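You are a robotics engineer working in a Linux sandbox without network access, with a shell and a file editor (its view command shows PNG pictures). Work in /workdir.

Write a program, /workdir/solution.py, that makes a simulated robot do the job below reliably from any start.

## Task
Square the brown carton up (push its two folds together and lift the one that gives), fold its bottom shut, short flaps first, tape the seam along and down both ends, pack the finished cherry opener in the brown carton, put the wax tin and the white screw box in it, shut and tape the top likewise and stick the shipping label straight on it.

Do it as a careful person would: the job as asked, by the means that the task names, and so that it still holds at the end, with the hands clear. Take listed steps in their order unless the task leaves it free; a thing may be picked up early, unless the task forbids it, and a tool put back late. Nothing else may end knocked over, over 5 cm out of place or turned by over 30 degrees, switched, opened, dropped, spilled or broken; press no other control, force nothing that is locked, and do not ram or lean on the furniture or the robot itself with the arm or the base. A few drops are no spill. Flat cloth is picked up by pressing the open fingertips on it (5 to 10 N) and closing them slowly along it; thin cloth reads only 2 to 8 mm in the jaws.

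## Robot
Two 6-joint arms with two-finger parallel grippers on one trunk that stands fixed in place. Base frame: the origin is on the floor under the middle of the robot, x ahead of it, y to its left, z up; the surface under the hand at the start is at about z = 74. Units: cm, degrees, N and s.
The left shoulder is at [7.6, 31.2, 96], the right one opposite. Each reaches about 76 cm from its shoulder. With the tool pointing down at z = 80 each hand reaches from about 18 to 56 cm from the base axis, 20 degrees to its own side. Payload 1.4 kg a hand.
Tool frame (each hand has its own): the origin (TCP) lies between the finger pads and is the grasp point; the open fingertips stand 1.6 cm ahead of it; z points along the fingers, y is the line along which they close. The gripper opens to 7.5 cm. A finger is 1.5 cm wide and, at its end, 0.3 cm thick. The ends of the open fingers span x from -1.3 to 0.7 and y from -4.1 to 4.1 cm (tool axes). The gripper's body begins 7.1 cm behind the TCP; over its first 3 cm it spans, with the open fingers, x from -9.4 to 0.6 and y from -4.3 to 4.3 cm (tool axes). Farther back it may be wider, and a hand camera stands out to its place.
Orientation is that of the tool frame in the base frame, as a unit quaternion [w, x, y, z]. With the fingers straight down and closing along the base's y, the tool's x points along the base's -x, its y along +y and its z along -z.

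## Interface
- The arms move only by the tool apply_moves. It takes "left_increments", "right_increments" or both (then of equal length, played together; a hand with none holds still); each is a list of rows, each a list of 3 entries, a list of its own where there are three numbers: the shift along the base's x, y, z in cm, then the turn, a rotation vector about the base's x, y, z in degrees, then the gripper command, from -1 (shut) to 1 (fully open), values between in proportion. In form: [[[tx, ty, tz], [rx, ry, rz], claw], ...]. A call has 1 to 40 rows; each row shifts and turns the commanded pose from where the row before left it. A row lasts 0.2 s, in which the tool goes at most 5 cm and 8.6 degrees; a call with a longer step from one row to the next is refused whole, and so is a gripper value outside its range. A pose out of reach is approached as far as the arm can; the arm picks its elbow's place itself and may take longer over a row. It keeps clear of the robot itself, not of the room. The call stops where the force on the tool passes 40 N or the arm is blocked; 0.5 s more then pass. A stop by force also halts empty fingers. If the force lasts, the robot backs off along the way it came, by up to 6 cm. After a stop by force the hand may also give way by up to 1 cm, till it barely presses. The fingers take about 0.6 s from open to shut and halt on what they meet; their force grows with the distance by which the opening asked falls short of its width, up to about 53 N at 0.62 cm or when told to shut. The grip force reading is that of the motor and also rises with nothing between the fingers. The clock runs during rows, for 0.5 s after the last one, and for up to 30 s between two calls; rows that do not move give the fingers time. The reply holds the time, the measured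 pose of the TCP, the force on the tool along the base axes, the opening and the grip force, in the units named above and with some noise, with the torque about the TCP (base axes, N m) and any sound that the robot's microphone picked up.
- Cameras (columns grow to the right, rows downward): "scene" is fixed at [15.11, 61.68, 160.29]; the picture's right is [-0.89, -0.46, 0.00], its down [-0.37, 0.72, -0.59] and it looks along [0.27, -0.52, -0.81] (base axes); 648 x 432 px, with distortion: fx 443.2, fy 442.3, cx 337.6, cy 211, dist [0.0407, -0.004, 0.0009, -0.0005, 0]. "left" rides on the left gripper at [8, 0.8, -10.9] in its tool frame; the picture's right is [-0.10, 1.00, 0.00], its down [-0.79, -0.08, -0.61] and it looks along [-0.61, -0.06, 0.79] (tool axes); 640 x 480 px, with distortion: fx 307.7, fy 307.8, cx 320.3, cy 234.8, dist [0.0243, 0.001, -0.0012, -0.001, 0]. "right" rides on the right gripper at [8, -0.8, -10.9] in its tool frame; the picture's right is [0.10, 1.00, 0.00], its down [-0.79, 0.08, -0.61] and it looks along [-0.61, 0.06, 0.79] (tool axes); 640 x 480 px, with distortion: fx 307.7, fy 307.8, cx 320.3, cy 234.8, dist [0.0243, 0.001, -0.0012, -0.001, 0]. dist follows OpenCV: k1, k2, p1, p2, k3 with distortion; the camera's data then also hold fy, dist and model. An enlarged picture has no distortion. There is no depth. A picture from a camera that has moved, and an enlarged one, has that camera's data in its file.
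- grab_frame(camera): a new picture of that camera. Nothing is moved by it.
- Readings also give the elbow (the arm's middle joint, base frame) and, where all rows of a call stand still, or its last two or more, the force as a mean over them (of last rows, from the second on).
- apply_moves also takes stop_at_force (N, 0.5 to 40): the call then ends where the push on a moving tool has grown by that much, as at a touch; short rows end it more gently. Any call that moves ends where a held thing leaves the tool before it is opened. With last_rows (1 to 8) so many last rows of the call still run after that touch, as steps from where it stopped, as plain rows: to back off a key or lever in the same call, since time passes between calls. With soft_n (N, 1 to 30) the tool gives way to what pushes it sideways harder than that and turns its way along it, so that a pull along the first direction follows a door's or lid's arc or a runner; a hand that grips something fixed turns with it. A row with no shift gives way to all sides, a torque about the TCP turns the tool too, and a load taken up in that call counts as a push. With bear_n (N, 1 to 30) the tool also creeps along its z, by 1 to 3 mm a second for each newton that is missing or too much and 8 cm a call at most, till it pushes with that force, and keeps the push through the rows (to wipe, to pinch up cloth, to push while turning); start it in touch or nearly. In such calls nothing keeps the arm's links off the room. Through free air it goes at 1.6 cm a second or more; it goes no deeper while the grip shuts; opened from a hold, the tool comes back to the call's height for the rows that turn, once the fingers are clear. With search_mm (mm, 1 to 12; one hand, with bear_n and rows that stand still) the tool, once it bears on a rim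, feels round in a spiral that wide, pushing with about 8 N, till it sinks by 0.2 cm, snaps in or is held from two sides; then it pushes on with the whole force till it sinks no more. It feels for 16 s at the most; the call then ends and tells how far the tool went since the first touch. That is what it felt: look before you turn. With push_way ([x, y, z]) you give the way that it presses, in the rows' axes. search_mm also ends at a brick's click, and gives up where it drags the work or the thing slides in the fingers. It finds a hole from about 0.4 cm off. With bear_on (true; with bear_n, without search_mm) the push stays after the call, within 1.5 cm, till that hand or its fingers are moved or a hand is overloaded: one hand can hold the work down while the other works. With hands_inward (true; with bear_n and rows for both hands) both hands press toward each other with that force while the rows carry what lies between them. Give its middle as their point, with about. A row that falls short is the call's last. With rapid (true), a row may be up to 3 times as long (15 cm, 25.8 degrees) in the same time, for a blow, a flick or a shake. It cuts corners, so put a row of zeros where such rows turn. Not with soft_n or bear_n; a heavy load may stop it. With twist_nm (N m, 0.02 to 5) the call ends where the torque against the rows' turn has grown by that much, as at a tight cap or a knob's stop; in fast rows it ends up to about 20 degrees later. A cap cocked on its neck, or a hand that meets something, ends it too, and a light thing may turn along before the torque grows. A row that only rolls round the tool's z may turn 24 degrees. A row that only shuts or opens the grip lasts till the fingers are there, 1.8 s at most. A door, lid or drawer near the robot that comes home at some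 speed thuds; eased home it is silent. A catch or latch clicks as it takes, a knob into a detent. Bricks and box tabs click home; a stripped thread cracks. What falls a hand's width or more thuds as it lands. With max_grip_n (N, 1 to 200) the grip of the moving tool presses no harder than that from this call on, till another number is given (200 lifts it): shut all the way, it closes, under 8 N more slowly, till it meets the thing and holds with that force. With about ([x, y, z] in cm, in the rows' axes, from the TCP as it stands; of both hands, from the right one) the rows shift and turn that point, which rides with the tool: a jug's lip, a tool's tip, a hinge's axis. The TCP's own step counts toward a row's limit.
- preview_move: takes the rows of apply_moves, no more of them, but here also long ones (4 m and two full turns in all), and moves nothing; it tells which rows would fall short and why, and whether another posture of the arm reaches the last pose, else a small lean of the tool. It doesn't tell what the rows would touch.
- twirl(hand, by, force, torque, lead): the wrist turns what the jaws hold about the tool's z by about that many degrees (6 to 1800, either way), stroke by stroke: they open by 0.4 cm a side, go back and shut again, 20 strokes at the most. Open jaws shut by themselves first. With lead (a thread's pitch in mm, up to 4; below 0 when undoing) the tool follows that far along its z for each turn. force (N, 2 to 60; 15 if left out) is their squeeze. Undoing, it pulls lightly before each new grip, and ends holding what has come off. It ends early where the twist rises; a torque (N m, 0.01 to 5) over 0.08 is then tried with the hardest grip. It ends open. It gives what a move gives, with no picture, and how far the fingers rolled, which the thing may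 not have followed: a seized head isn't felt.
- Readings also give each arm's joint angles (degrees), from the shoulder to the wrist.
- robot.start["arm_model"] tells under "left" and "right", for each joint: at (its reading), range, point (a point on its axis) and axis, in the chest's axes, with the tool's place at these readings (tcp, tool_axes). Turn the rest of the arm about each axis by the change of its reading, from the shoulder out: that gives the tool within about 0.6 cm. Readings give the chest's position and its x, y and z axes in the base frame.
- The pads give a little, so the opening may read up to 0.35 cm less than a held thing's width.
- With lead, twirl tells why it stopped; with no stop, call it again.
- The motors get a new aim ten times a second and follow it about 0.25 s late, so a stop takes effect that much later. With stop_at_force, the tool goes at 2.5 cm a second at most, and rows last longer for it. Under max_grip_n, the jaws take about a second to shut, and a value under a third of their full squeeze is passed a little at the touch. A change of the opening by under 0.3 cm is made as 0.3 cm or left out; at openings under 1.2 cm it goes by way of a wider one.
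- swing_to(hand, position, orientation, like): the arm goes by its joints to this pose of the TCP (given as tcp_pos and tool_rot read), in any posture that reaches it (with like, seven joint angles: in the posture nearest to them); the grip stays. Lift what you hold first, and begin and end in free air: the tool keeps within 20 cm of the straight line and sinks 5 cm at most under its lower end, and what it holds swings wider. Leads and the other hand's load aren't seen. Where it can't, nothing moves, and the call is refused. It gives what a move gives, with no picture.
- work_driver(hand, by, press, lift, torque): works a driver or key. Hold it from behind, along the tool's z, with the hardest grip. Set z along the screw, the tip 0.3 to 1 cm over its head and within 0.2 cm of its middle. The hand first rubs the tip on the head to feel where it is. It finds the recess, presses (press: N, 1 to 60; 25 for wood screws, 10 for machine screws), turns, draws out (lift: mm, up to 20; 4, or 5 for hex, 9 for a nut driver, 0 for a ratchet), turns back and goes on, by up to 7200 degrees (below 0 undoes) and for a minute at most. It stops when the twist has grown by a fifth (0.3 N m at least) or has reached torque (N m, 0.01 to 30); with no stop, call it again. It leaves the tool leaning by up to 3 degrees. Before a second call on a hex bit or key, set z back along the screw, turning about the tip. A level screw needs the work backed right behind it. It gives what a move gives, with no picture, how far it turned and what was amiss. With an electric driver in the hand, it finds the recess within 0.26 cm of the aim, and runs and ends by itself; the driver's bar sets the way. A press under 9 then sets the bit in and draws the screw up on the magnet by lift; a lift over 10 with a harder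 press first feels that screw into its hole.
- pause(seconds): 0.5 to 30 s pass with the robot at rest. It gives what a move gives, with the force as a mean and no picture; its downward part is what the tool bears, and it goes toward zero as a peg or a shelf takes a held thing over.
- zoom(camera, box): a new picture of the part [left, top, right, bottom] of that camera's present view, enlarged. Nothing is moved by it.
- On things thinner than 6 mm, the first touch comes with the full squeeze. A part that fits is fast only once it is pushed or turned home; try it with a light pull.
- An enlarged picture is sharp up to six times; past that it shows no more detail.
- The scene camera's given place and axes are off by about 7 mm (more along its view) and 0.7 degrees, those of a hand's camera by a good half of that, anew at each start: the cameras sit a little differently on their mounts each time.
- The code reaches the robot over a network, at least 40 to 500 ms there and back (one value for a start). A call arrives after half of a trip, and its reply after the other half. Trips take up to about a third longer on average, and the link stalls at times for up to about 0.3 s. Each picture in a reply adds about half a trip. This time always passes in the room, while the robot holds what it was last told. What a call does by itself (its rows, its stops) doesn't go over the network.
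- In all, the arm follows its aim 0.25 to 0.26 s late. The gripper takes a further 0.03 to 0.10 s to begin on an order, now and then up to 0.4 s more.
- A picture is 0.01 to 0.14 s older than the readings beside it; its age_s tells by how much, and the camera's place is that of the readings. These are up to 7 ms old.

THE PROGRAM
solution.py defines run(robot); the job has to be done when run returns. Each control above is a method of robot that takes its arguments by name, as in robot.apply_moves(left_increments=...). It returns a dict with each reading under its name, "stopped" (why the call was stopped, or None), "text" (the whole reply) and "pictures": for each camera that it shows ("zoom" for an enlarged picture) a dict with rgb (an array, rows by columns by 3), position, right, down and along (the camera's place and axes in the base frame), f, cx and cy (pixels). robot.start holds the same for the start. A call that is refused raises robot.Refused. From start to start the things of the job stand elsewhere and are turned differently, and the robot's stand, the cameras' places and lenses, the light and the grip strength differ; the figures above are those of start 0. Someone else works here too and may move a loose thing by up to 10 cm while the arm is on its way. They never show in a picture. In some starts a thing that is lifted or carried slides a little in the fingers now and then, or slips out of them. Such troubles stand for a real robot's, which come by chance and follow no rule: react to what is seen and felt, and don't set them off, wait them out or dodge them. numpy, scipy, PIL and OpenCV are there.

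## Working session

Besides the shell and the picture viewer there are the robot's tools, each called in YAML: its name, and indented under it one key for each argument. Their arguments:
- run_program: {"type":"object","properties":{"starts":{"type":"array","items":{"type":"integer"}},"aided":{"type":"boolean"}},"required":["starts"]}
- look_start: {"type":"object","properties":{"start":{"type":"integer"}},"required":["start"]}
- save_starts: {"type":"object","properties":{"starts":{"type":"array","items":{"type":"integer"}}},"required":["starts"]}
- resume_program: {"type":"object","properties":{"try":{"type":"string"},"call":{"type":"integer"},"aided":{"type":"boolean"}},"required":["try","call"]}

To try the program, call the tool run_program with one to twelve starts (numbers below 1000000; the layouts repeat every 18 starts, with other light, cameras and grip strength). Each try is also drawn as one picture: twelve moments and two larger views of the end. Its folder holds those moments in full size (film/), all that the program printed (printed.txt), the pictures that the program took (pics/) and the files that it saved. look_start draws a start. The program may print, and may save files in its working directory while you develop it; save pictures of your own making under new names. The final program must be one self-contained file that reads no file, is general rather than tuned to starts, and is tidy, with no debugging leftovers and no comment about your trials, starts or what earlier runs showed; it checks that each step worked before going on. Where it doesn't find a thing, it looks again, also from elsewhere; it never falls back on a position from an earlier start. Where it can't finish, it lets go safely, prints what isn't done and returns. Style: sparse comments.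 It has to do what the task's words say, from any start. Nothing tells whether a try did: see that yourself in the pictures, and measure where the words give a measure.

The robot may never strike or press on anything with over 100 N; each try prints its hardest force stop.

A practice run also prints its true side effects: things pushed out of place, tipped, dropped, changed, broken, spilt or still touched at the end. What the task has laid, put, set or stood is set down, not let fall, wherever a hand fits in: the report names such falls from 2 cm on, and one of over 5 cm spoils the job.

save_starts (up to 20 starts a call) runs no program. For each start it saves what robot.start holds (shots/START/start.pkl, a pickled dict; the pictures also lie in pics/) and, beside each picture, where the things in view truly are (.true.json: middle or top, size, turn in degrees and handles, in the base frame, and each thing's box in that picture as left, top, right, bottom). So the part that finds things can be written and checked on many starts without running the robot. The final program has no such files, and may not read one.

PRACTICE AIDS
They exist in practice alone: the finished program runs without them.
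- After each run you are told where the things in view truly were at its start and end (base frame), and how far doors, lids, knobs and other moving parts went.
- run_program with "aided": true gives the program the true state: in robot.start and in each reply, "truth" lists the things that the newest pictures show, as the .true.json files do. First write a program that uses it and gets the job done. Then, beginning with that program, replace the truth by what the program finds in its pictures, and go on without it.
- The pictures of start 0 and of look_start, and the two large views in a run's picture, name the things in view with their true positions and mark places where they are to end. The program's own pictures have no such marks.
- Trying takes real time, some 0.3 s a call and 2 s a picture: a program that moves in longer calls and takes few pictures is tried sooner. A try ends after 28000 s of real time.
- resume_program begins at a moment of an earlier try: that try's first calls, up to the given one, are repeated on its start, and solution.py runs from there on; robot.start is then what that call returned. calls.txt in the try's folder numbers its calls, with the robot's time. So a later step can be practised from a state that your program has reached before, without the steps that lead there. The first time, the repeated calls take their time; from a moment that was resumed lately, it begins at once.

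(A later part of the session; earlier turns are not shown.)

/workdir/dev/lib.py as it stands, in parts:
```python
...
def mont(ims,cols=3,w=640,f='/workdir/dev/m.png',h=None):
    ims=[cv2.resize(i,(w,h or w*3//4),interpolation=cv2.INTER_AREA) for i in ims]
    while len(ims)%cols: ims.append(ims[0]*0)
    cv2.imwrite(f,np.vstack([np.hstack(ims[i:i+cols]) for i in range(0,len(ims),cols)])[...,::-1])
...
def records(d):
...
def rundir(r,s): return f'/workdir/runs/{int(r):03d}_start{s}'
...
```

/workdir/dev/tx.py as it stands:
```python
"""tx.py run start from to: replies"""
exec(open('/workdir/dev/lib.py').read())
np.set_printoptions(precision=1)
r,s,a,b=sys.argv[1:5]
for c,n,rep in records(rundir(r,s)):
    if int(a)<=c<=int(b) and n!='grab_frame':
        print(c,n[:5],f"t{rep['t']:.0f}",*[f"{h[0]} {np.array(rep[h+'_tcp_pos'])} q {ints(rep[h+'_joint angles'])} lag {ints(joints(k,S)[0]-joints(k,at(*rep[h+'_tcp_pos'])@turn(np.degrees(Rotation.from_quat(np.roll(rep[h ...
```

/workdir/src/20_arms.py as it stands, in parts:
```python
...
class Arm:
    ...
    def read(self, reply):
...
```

```bash
cd /workdir && cat > dev/t2.py <<'EOF'
exec(open('/workdir/dev/lib.py').read())
def pic(r,s,c):
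    P={c:p['file'] for c,n,r in records(rundir(r,s))[1:] for p in r['pictures'].values()}; return cv2.imread(P[min(P,key=lambda k:abs(k-c))])[...,::-1]
mont([pic(84,*a) for a in ((4,409),(5,423),(4,419),(7,416),(7,426),(5,257))],3,420)
EOF
dev/py dev/t2.py; sed -n '/#252/,/== 6/p' runs/084_start5/printed.txt | cut -c1-150; dev/py dev/tx.py 84 5 251 253 r;  sed -n '/== 7/,/== 8/p' runs/084_start7/printed.txt | grep -v 'see k' | cut -c1-100; sed -n '/== 9/,/== 10/p' runs/084_start4/printed.txt | cut -c1-100
```

```text
#252 stopped in row 19 (right hand): the held thing left the tool; the comm send<travel<put<bring_gun
#252 !! stopped in row 19 (right hand): the held thing left the tool; the commanded pose is now the measured one travel<put<bring_gun<tape_seam
#257 locate gun -0.1,0.0,0
#265 see k1 [42.5 4.1 -0.1] 89 90 90 90 90 d [0.2 -0. 0.5] m0.91/1 | e [0.4 0.2 -0.7] 89 91 97 90 96 tilt 90
#265 tape TTTTTTTTT TTTTTTTTT
#273 see k1 [42.5 4.1 -0.1] 89 90 90 90 90 d [0.1 -0. -0.1] m0.97/1 | e [0.5 0.1 -0.8] 89 91 97 90 96 tilt 90
#273 tape TTTTTTTTT TTTTTTTTT
== 6 turn the carton upright #273 t600 cpu25
251 apply t569 r [ 19.8   7.3 124.2] q 45 -6 0 105 -14 29 80 lag 0 -1 -1 -4 0 -1 F -1 0 -4 o2.18 g58 |  
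252 apply t574 r [ 39.9 -35.3  81.3] q -6 29 0 107 38 90 -18 lag 0 0 0 0 0 -1 F 2 1 -1 o0.0 g40 | stopped in row 19 (right hand): the held thing left the tool; the commanded pose is now the measured one 
253 apply t575 r [ 39.9 -35.2  81.3] q -6 29 0 107 38 90 -18 lag 0 0 0 0 0 0 F 1 0 0 o2.0 g0 |  
== 7 pack the opener #408 t943 cpu45
#414 locate opener -0.2,-0.3,-0
#416 locate opener False
#418 locate opener -0.4,-0.1,-1
#420 locate opener 0.1,-0.2,-0
#422 locate opener False
#424 locate opener -0.2,-0.2,-1
#426 locate opener False
#428 locate opener -0.1,-0.2,-1
#430 locate opener False
#432 locate opener -0.0,-0.2,-0
#432 !! the opener does not keep its place pick<take_up<pack
#441 locate opener -0.0,-0.3,-0
#443 locate opener False
#445 locate opener -0.2,-0.2,-0
#447 locate opener -0.6,-0.2,-1
#451 picked opener l t0 y180 w3.78 0 0 4 [-0.3 -0. -0.9]
#456 load l [0.1 0. 0.6] [-0.2 2.2 -0.5] m0.78
#470 packed [0. 0. 0.7] 90 [0.1 -0.1 2.8] yaw -89 tilt 0 age 0
== 8 put the tin in #471 t1039 cpu52
== 9 put the screw box in #415 t883 cpu40
#417 locate box 0.0,0.3,-1
#419 locate box False
#421 locate box 0.1,0.3,-1
#423 locate box False
#425 locate box -0.0,0.2,-1
#427 locate box False
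#429 locate box 0.1,0.3,-1
#431 locate box -0.0,-0.1,-0
#435 picked box l t40 y-90 w5.46 -1 0 1 [0. -0.1 -1. ]
#445 locate box -0.3,0.5,1
#450 picked box l t20 y180 w3.96 0 0 2 [-0.3 -0.1 -1.2]
#454 see k-1 [37.2 -1.9 -1. ] 88 0 1 2 0 d [-0.2 -0. 0.5] m1.00/1 | e [-0.2 -0.1 0.1] 88 0 1 1 1 til
#467 packed [0.5 -2. 2.6] 0 [0. -2.6 3.6] yaw -90 tilt 0 age 0
== 10 fold the top's short flaps #468 t992 cpu44
```

View /workdir/dev/m.png

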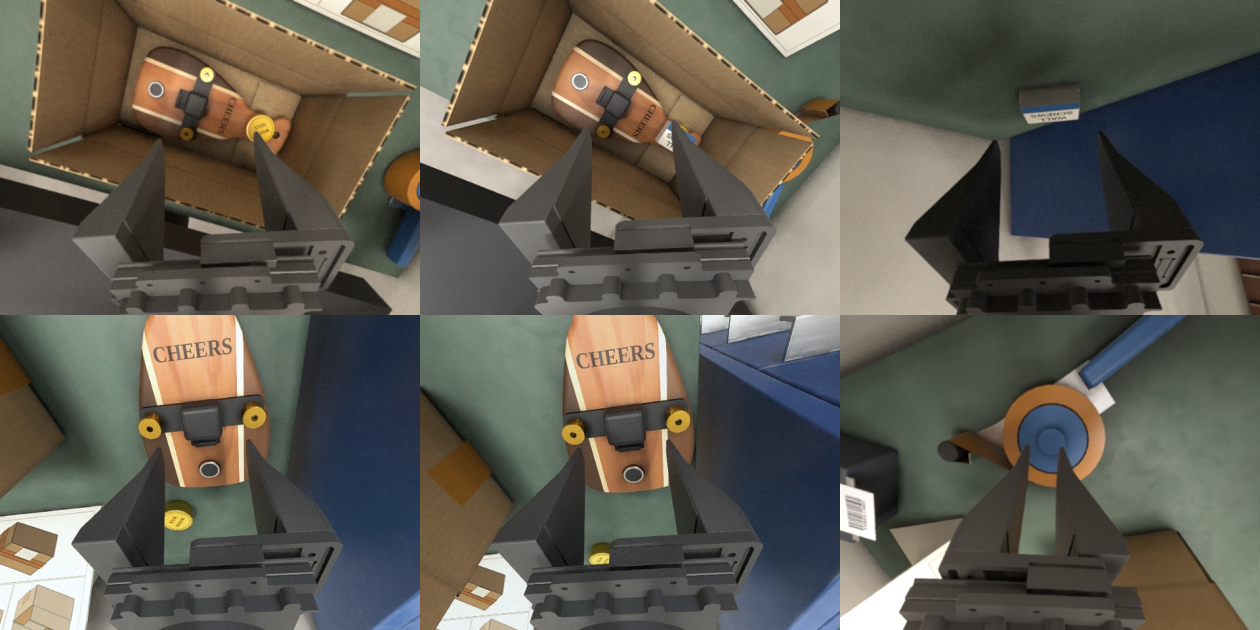

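```bash
cd /workdir && wc -l src/*.py && cat src/10_geo.py src/20_arms.py
```

```text
  145 src/10_geo.py
  361 src/20_arms.py
  181 src/30_vision.py
   94 src/40_things.py
  178 src/50_eyes.py
  359 src/60_carton.py
  125 src/70_hands.py
  145 src/75_tape.py
  120 src/80_pack.py
   83 src/85_label.py
   73 src/90_job.py
 1864 total
"""Squares, packs, tapes and labels a carton. Units: cm, degrees, N. Poses are 4x4 matrices or stacks of them."""
import re
import time
from collections import namedtuple
from contextlib import suppress

import cv2
import numpy as np
from numpy.linalg import inv, norm
from scipy.spatial.transform import Rotation


class Trouble(Exception):
    """A step went wrong."""


class Slipped(Trouble):
    """A held thing left the fingers."""


# ---------------------------------------------------------------- geometry

EX, EY, EZ = np.eye(3)
HERE = np.eye(4)


def vec(*parts):
    return np.stack(np.broadcast_arrays(*parts), -1).astype(float)


def unit(v):
    return v / (norm(v, axis=-1, keepdims=True) + 1e-12)


def ramp(x, low, high):
    return np.clip((x - low) / (high - low), 0, 1)


def sincos(angle):
    return np.sin(np.radians(angle)), np.cos(np.radians(angle))


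def grid(*ranges):
    return [a.ravel().astype(float) for a in np.meshgrid(*ranges, indexing="ij")]


def at(x=0, y=0, z=0):
    p = vec(x, y, z)
    T = np.zeros(p.shape[:-1] + (4, 4)) + HERE
    T[..., :3, 3] = p
    return T


def turn_in_plane(i, j, angle):
    s, c = sincos(angle)
    T = np.zeros(np.shape(angle) + (4, 4)) + HERE
    T[..., i, i], T[..., j, j], T[..., j, i], T[..., i, j] = c, c, s, -s
    return T


def rx(angle):
    return turn_in_plane(1, 2, angle)


def ry(angle):
    return turn_in_plane(2, 0, angle)


def rz(angle):
    return turn_in_plane(0, 1, angle)


def turn(rotvec):
    T = np.zeros(np.shape(rotvec)[:-1] + (4, 4)) + HERE
    T[..., :3, :3] = Rotation.from_rotvec(np.radians(rotvec)).as_matrix()
    return T


def rotvec(T):
    return np.degrees(Rotation.from_matrix(T[..., :3, :3]).as_rotvec())


def pos(T):
    return T[..., :3, 3]


def yaw(T):
    return np.degrees(np.arctan2(-T[..., 0, 1], T[..., 1, 1]))


def along(T, vectors):
    return vectors @ np.swapaxes(T[..., :3, :3], -1, -2)


def apply(T, points):
    return along(T, points) + (pos(T) if np.ndim(points) == 1 else pos(T)[..., None, :])


def between(A, B, shares):
    T = turn(np.outer(shares, rotvec(B @ inv(A)))) @ A
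    T[:, :3, 3] = pos(A) + np.outer(shares, pos(B) - pos(A))
    return T


Solid = namedtuple("Solid", "frame corners edges")


def prism(outline, low, high, frame=HERE):
    n = len(outline)
    rims = [(k + i, k + (i + 1) % n) for k in (0, n) for i in range(n)]
    corners = np.array([[*p, z] for z in (low, high) for p in outline], float)
    return Solid(frame, corners, np.array(rims + [(i, i + n) for i in range(n)]))


def block(xs, ys, zs, frame=HERE):
    return prism([(xs[0], ys[0]), (xs[1], ys[0]), (xs[1], ys[1]), (xs[0], ys[1])], *zs, frame)


def drum(x, y, radius, low, high, sides=20):
    return prism(vec(*sincos(np.arange(sides) * 360 / sides)) * radius + (x, y), low, high)


def placed(T, solids):
    return [Solid(T @ s.frame, s.corners, s.edges) for s in solids]


def corners(solids):
    return np.vstack([apply(s.frame, s.corners) for s in solids])


def distance(points, solid):
    """Signed distance to the solid's bounding box."""
    low, high = solid.corners.min(0), solid.corners.max(0)
    d = np.abs((points - pos(solid.frame)) @ solid.frame[:3, :3] - (low + high) / 2) - (high - low) / 2
    deepest = np.maximum(np.maximum(d[..., 0], d[..., 1]), d[..., 2])
    return np.sqrt(np.maximum(d, 0) ** 2 @ np.ones(3)) + np.minimum(deepest, 0)


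def behind(points, eye, solid):
    """Whether the solid's bounding box hides each point from the eye."""
    points, eye = apply(inv(solid.frame), points), apply(inv(solid.frame), eye)
    cuts = np.array([(bound - points) / (eye - points + 1e-9) for bound in (solid.corners.min(0), solid.corners.max(0))])
    return np.maximum(cuts.min(0).max(-1), 0.02) < cuts.max(0).min(-1)


# ---------------------------------------------------------------- arms

JOINT_LOW = vec(-148, -88, 18, -88, -88, -118)
JOINT_HIGH = vec(148, 118, 175, 88, 88, 118)
JOINT_AXES = (2, 1, 1, 1, 2, 0)
JOINT_GIVE = np.degrees(1 / vec(80, 80, 80, 10, 10, 10))  # degrees per N m
UNREAD_GIVE = vec(0.1, 0.1, 0.1, 0.1, 0.1, 0.1)  # flex behind the motors, as a share of their own
MOST_SAG = 4.6  # a hand that ends a call farther from its command counts as blocked, unless it pushes hard
OPEN = 7.5
DOWN = ry(180)
TIP = vec(-0.3, 0, 1.6)
BY_TIP = at(*-TIP)

# Balls (x, y, z, radius) that cover the links, by the link's number.
LINK_BALLS = {
    1: np.array([(0, 0, 0, 5), (0, 0, 7, 4.5), (0, 0, 13, 4.5), (0, 0, 20, 4.5), (0, 0, 26.4, 5)]),
    2: np.array([(4, 0, 5, 4.5), (10, 0, 6, 4), (15, 0, 6, 4), (20, 0, 6, 4)]),
    3: np.array([(0, 0, 0, 4.8), (4, 0, 3, 4.3), (7.4, 0, 6, 4.5)]),
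    6: np.array([(-4.4, 0, -16.6, 4.5), (-4.4, 0, -12, 3.6), (-2, 2.3, -8.3, 2.8), (-2, -2.3, -8.3, 2.8),
                 (-6.8, 2.3, -8.3, 2.8), (-6.8, -2.3, -8.3, 2.8), (8.3, 0, -12, 2.2), (5, 0, -12.7, 1.5), (2.2, 0, -12.7, 1.5)]),
}
FINGER_BALLS = np.array([(0.3, 0.1, 1.2, 0.4), (-0.9, 0.1, 1.2, 0.4), (0, 0.2, -0.6, 0.7), (-1.6, 0.2, -0.8, 0.7),
                         (-0.5, 0.7, -2.6, 1.2), (-2.8, 0.7, -3, 1.2), (-1, 1.2, -5, 1.7), (-4.8, 1.2, -5.4, 1.7),
                         (-8, 1.4, -6.8, 1.7)])
UPPER_ARM, FOREARM_END, CAMERA_BALL, BARE_ARM = 5, 12, 18, 39

Load = namedtuple("Load", "name pose weight centre balls")


def links(side, q):
    """The frames of the six links and of the tool."""
    q = np.moveaxis(q, -1, 0)
    frames = [at(6, 30 * side, 96) @ rz(q[0])]
    for step in (at(2) @ ry(q[1]), at(z=26.4) @ ry(q[2] - 90), at(24.5, 0, 6) @ ry(q[3]),
                 at(7.4) @ rz(q[4]), rx(q[5]), ry(90) @ at(4.4, 0, 16.63)):
        frames.append(frames[-1] @ step)
    return frames


def joints(side, T):
    """Joint angles for a tool pose, and how much farther the arm could stretch."""
    wrist = apply(T, vec(-4.4, 0, -16.63)) - vec(6, 30 * side, 96)
    swing = np.arctan2(wrist[..., 1], wrist[..., 0])
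    M = rz(-np.degrees(swing)) @ T @ ry(-90)
    pitch = np.arctan2(-M[..., 2, 0], M[..., 0, 0])
    out = norm(wrist[..., :2], axis=-1) - 2 - 7.4 * np.cos(pitch)
    up = wrist[..., 2] + 7.4 * np.sin(pitch)
    a, b, d = 26.4, np.hypot(24.5, 6), np.hypot(out, up)
    shoulder = np.arctan2(out, up) - np.arccos(np.clip((a * a + d * d - b * b) / (2 * a * d), -1, 1))
    elbow = np.pi - np.arccos(np.clip((a * a + b * b - d * d) / (2 * a * b), -1, 1)) + np.arctan2(6, 24.5)
    return np.degrees(vec(swing, shoulder, elbow, pitch - shoulder - elbow + np.pi / 2,
                          np.arcsin(np.clip(M[..., 1, 0], -1, 1)), np.arctan2(-M[..., 1, 2], M[..., 1, 1]))), a + b - d


class Arm:
    """One arm. Poses and angles are the true ones: the readings corrected by the calibration."""

    def __init__(self, name, reply):
        self.name, self.side = name, 1 if name == "left" else -1
        self.offset, self.base = np.zeros(6), HERE
        self.trim, self.width, self.load, self.idle = np.zeros(6), OPEN, None, False
        self.sent = None
        self.read(reply)
        self.relax()

    def read(self, reply):
        w, *xyz = reply[self.name + "_tool_rot"]
        self.read_pose = at(*reply[self.name + "_tcp_pos"])
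        self.read_pose[:3, :3] = Rotation.from_quat([*xyz, w]).as_matrix()
        self.opening = reply[self.name + "_opening"]
        if self.sent is None:
            self.sent = self.read_pose
        motors = joints(self.side, self.read_pose)[0]
        self.lag = joints(self.side, self.sent)[0] - motors
        self.raw = motors - UNREAD_GIVE * self.lag

    def relax(self):
        self.goal, self.push, self.point = self.pose, np.zeros(3), TIP

    @property
    def q(self):
        return self.raw + self.offset

    @property
    def pose(self):
        return self.tool(self.q)

    def tool(self, q):
        return self.base @ links(self.side, q)[-1]

    def solve(self, T, push=0 * EZ, point=TIP):
        """Joint angles for a pose and their margin to the limits, below 0 if it is out of reach."""
        q, spare = joints(self.side, inv(self.base) @ T)
        motors = np.array([q - self.offset, self.motors(q, push, point)])
        return q, np.minimum(np.minimum(motors - JOINT_LOW, JOINT_HIGH - motors).min((0, -1)), 6 * spare)

    def levers(self, q, point):
        """Joint torques per newton at a point of the tool."""
        frames = links(self.side, q)
        p = apply(frames[-1], point)
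        return np.stack([np.cross(F[..., :3, k], p - pos(F)) / 100 for F, k in zip(frames, JOINT_AXES)], -2)

    def carrying(self, q):
        if not self.load:
            return 0
        return self.levers(q, apply(self.load.pose, self.load.centre))[..., 2] * self.load.weight

    def motors(self, q, push, point):
        """The angles to ask for, so that the soft joints stand at q while the hand pushes."""
        torque = (self.levers(q, point) * push[..., None, :]).sum(-1) if push.any() else 0
        return q - self.offset + (torque + self.carrying(q)) * JOINT_GIVE * (1 + UNREAD_GIVE)

    def sag(self, q):
        return norm(pos(self.tool(q + self.carrying(q) * JOINT_GIVE) - self.tool(q)), axis=-1) if self.load else 0

    def command(self, q, push):
        return links(self.side, np.clip(self.motors(q, push, self.point) + self.trim, JOINT_LOW + 0.5, JOINT_HIGH - 0.5))[-1]

    def eased(self, q):
        """The command to end a call on, with a light push let off as far as MOST_SAG needs."""
        commands = self.command(q + np.zeros((11, 1)), np.outer(np.linspace(1, 0, 11), self.push))
        far = norm(pos(commands - links(self.side, q - self.offset)[-1]), axis=1) > MOST_SAG
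        return commands[far[:-1].sum() * (norm(self.push) < 12)]

    def felt(self):
        """The push that the joints' lag shows."""
        weight = 1 / vec(0.5, 0.8, 0.8, 0.08, 0.08, 0.08)
        torque = self.lag / JOINT_GIVE - self.carrying(self.q)
        return np.linalg.lstsq(self.levers(self.q, self.point) * weight[:, None], torque * weight, rcond=None)[0]

    def balls(self, q, width=None):
        width = self.width if width is None else width
        frames = links(self.side, q)
        parts = list(LINK_BALLS.items())
        parts += [(6, (FINGER_BALLS + (0, width / 2, 0, 0)) * (1, s, 1, 1)) for s in (1, -1)]
        if self.load:
            parts.append((6, np.c_[apply(self.load.pose, self.load.balls[:, :3]), self.load.balls[:, 3]]))
        centres = np.concatenate([apply(frames[k], b[:, :3]) for k, b in parts], -2) + pos(self.base)
        return centres, np.concatenate([b[:, 3] for _, b in parts])

    def way(self, poses, push=(0, 0, 0), point=None):
        """A straight way through poses, pushing at a point of the tool."""
        poses = np.reshape(poses, (-1, 4, 4))
        push = np.reshape(push, (-1, 3))
        count = max(len(poses), len(push))
        return self, poses * np.ones((count, 1, 1)), push * np.ones((count, 1)), self.point if point is None else point


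def ball_gap(a, radii_a, b, radii_b):
    squares = (a ** 2).sum(-1)[..., None] + (b ** 2).sum(-1)[..., None, :] - 2 * a @ np.swapaxes(b, -1, -2)
    return (np.sqrt(np.abs(squares)) - radii_a[:, None] - radii_b).min((-1, -2))


def merit_of(rating):
    return np.minimum(rating, 4 * rating - 1)


PLATFORM = block((-12, 16), (-40.5, 40.5), (81, 89))
MAST_RADIUS = 4


class Motion:
    """Moves the arms round whatever self.room holds."""

    def __init__(self, robot):
        self.robot = robot
        self.arms = self.left, self.right = Arm("left", robot.start), Arm("right", robot.start)
        self.room = {}
        self.heard = ""
        self.random = np.random.RandomState(0)

    def other(self, arm):
        return self.right if arm is self.left else self.left

    def take(self, reply):
        """Read a reply; raise if the call ended early."""
        short = re.findall(r"(left|right) hand out of reach", reply["text"])
        self.heard += " " + str(reply.get("heard", ""))
        for arm in self.arms:
            if reply["stopped"] or arm.name in short:
                arm.sent = None
            arm.read(reply)
        if reply["stopped"] or short:
            for arm in self.arms:
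                arm.relax()
            why = reply["stopped"] or "a pose was out of reach"
            raise (Slipped if "left the tool" in why else Trouble)(why)

    def pause(self, seconds):
        self.take(self.robot.pause(seconds=seconds))

    def anchor(self, arm):
        """Set the commanded pose anew, since a stop leaves it only roughly known."""
        aim = arm.command(arm.q, 0 * EZ)
        with suppress(self.robot.Refused):
            reply = self.robot.swing_to(hand=arm.name, position=pos(aim).tolist(),
                                        orientation=np.roll(Rotation.from_matrix(aim[:3, :3]).as_quat(), 1).tolist())
            arm.sent = aim
            self.take(reply)

    def send(self, commands, lead=4.9, batch=40, **options):
        """Play each arm's commanded poses together, in rows no longer than the robot takes."""
        paths = {arm: np.concatenate([[arm.sent], poses]) for arm, poses in commands.items()}
        parts = np.max([np.maximum(norm(np.diff(pos(P), axis=0), axis=1) / 4.9, norm(rotvec(P[1:] @ inv(P[:-1])), axis=1) / 8.5)
                        for P in paths.values()], 0)
        parts = np.r_[parts[0] * max(4.9 / lead, 1), parts[1:]].astype(int) + 1
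        paths = {arm: np.concatenate([P[:1]] + [between(A, B, np.arange(1, n + 1) / n) for A, B, n in zip(P, P[1:], parts)])
                 for arm, P in paths.items()}
        for first in range(0, parts.sum(), batch):
            rows = {}
            for arm, P in paths.items():
                P = P[first:first + batch + 1]
                steps = zip(np.diff(pos(P), axis=0).tolist(), rotvec(P[1:] @ inv(P[:-1])).tolist())
                rows[arm.name + "_increments"] = [[*step, float(2 * arm.width / OPEN - 1)] for step in steps]
            reply = self.robot.apply_moves(**rows, **options)
            played = max(map(int, re.findall(r"hand out of reach.*?row (\d+)", reply["text"])), default=batch)
            for arm, P in paths.items():
                arm.sent = P[first:first + played + 1][-1]
            self.take(reply)

    def move(self, *ways, step=2.0, spin=6.0, **options):
        """Follow straight ways with one hand, or with both in step."""
        count = max(len(w[1]) for w in ways)
        stations = np.arange(count + 1)
        paths = [(arm, np.concatenate([[arm.goal], P])[np.minimum(stations, len(P))],
                  np.vstack([arm.push, F])[np.minimum(stations, len(P))], point) for arm, P, F, point in ways]
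        parts = np.max([np.max([norm(np.diff(apply(P, point), axis=0), axis=1) / step, norm(np.diff(F, axis=0), axis=1) / (3 * step),
                                norm(rotvec(P[1:] @ inv(P[:-1])), axis=1) / spin], 0) for _, P, F, point in paths], 0).astype(int) + 1
        shares = [np.arange(1, n + 1) / n for n in parts]
        commands = {}
        for arm, P, F, point in paths:
            q, margin = arm.solve(np.concatenate([between(A, B, s) for A, B, s in zip(P, P[1:], shares)]))
            if margin.min() < -6:
                raise Trouble(f"the {arm.name} hand cannot reach its way")
            arm.point = point
            commands[arm] = arm.command(q, np.vstack([a + np.outer(s, b - a) for a, b, s in zip(F, F[1:], shares)]))
        for arm, P, F, _ in paths:
            arm.goal, arm.push = P[-1], F[-1]
        if any(arm.push.any() for arm in commands):
            commands = {arm: np.array([*P, P[-1], arm.eased(arm.solve(arm.goal)[0])]) for arm, P in commands.items()}
        self.send(commands, 1.5 * step, **options)

    def shift(self, arm, by, **options):
        self.move(arm.way(at(*by) @ arm.goal), **options)

    def settle(self, *arms, within=0.25):
        """Trim away what friction leaves between the hands and their goals."""
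        for _ in range(3):
            late = [arm for arm in arms if norm(apply(arm.pose, arm.point) - apply(arm.goal, arm.point)) > within]
            if not late:
                return
            for arm in late:
                if norm(arm.felt() - arm.push) > 11:
                    raise Trouble(f"the {arm.name} hand meets something")
                arm.trim = arm.trim + 0.7 * np.clip(arm.solve(arm.goal)[0] - arm.q, -1.5, 1.5)
            self.move(*[arm.way(arm.goal, arm.push) for arm in late])

    def grip(self, arm, width, force=None):
        arm.width = width
        self.move(arm.way(arm.goal, arm.push), **({"max_grip_n": force} if force else {}))

    def clearance(self, arm, q, skip=(), width=None, touch=()):
        """The least gap between the arm at q and all else; its fingertips and load may touch the things named."""
        centres, radii = arm.balls(q, arm.opening if width is None and arm.load else width)
        gaps = [(norm(centres[..., :2], axis=-1) - radii - MAST_RADIUS).min(-1),
                (distance(centres, PLATFORM) - radii)[..., UPPER_ARM:].min(-1), distance(centres[..., CAMERA_BALL, :], PLATFORM) - 3.8,
                ball_gap(centres[..., FOREARM_END:, :], radii[FOREARM_END:], centres[..., :UPPER_ARM, :], radii[:UPPER_ARM])]
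        other = self.other(arm)
        if "arms" not in skip:
            gaps.append(ball_gap(centres, radii, *other.balls(other.q, other.opening)))
        spared = np.where((radii < 1) | (np.arange(len(radii)) >= BARE_ARM), -99, radii)
        gaps += [(distance(centres, solid) - (spared if name in touch else radii)).min(-1)
                 for name, solids in self.room.items() if name not in skip for solid in solids]
        return np.min(gaps, 0)

    def rate(self, arm, poses, room=2.5, push=0 * EZ, point=TIP, **how):
        """How comfortably the arm stands at each pose: 1 at best, below 0 where it cannot."""
        q, margin = arm.solve(poses, push, point)
        rating = np.asarray(np.minimum(margin / 12, np.minimum(MOST_SAG - arm.sag(q), 1)))
        near = rating > -0.5
        rating[near] = np.minimum(rating[near], self.clearance(arm, q[near], **how) / room)
        return rating

    def best(self, arm, ways, cost=0, **how):
        """The best of several ways, each a stack of poses: its rating and its number."""
        rating = self.rate(arm, ways, **how).reshape(len(ways), -1).min(1)
        k = np.argmax(merit_of(rating) - cost)
        return rating[k], k

    def choose(self, arm, ways, cost=0, **how):
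        rating, k = self.best(arm, ways, cost, **how)
        if rating < -0.2:
            raise Trouble(f"the {arm.name} hand has no room to work")
        return k

    def route(self, arm, goal, skip=(), room=2.7):
        """Joint angles to pass on the way to a goal, found by growing a tree from each end."""
        width = arm.opening if arm.load else max(arm.width, arm.opening)
        ends = np.array([arm.solve(arm.goal)[0], goal])
        tight = self.clearance(arm, ends, skip, width) - 0.3
        pace = vec(1, 1, 1, 0.7, 0.6, 0.5)

        def free(a, b):
            """For stacks of joint-space lines, the share of each that is free."""
            count = int(norm((b - a) * pace, axis=-1).max() / 3.5) + 2
            q = a[:, None] + (b - a)[:, None] * np.linspace(0, 1, count + 1)[1:, None]
            need = np.minimum((tight + 0.06 * norm((q[..., None, :] - ends) * pace, axis=-1)).min(-1), room)
            return np.cumprod(self.clearance(arm, q, skip, width) >= need, 1).mean(1)

        if free(ends[:1], ends[1:])[0] == 1:
            return ends
        trees = [[[ends[0]]], [[ends[1]]]]
        for attempt in range(30):
            grown, facing = trees[attempt % 2], trees[1 - attempt % 2]
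            aims = ends[0] + np.outer(self.random.rand(30), ends[1] - ends[0])
            aims[:8] = grown[0][0]
            aims[:16] = arm.solve(at(*(7 * self.random.randn(16, 3) + 8 * EZ).T) @ arm.tool(aims[:16]))[0]
            aims[16:] += self.random.randn(14, 6) * (14 + attempt) / pace
            aims, room = np.clip(aims, JOINT_LOW + vec(8, 8, 25, 8, 8, 8), JOINT_HIGH - 8), 0.95 * room

            def nearest(tree, targets):
                tips = np.array([path[-1] for path in tree])
                k = norm((tips - targets[:, None]) * pace, axis=2).argmin(1)
                return [tree[i] for i in k], tips[k]

            stems, tips = nearest(grown, aims)
            shares = free(tips, aims)
            tips = tips + (aims - tips) * shares[:, None]
            new = [stem + [tip] for stem, tip in zip(stems, tips)]
            grown += [path for path, share in zip(new, shares) if share > 0]
            rests, meets = nearest(facing, tips)
            paths = [np.array(a + b[::-1]) for a, b, share in zip(new, rests, free(tips, meets)) if share == 1]
            if paths:
                path = min(paths, key=lambda p: norm(np.diff(p, axis=0) * pace, axis=1).sum())
                return path[::-1] if attempt % 2 else path
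        raise Trouble(f"the {arm.name} arm finds no free way")

    def travel(self, arm, pose, width=None, skip=()):
        """Go to a pose through free air."""
        goal, margin = arm.solve(pose)
        if margin < -3:
            raise Trouble(f"the {arm.name} hand cannot reach its goal")
        other = self.other(arm)
        if ball_gap(*arm.balls(goal, width), *other.balls(other.q)) < 3 and other.idle:
            self.rest(other)
        arm.width, arm.idle = arm.width if width is None else width, False
        path = self.route(arm, goal, skip)
        q = np.vstack([np.linspace(a, b, 60) for a, b in zip(path, path[1:])])
        P = arm.tool(q)
        rows = np.maximum(norm(np.diff(pos(P), axis=0), axis=1) / 4.5, norm(rotvec(P[1:] @ inv(P[:-1])), axis=1) / 7.8)
        rows = np.r_[0, np.cumsum(np.maximum(rows, np.abs(np.diff(q, axis=0)).max(1) / 9))]
        marks = np.r_[np.linspace(0, max(rows[-1] - 0.4, 0), int(rows[-1]) + 2)[1:], rows[-1]]
        q = vec(*[np.interp(marks, rows, angles) for angles in q.T])
        arm.goal, arm.push, arm.point, arm.trim = pose, np.zeros(3), TIP, np.zeros(6)
        self.send({arm: arm.command(q, np.zeros(3))})

    def rest(self, arm):
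        """Draw the arm up and aside."""
        self.travel(arm, arm.tool(vec(5 + 5 * arm.side, -25, 95, 55, 0, 0)))
```

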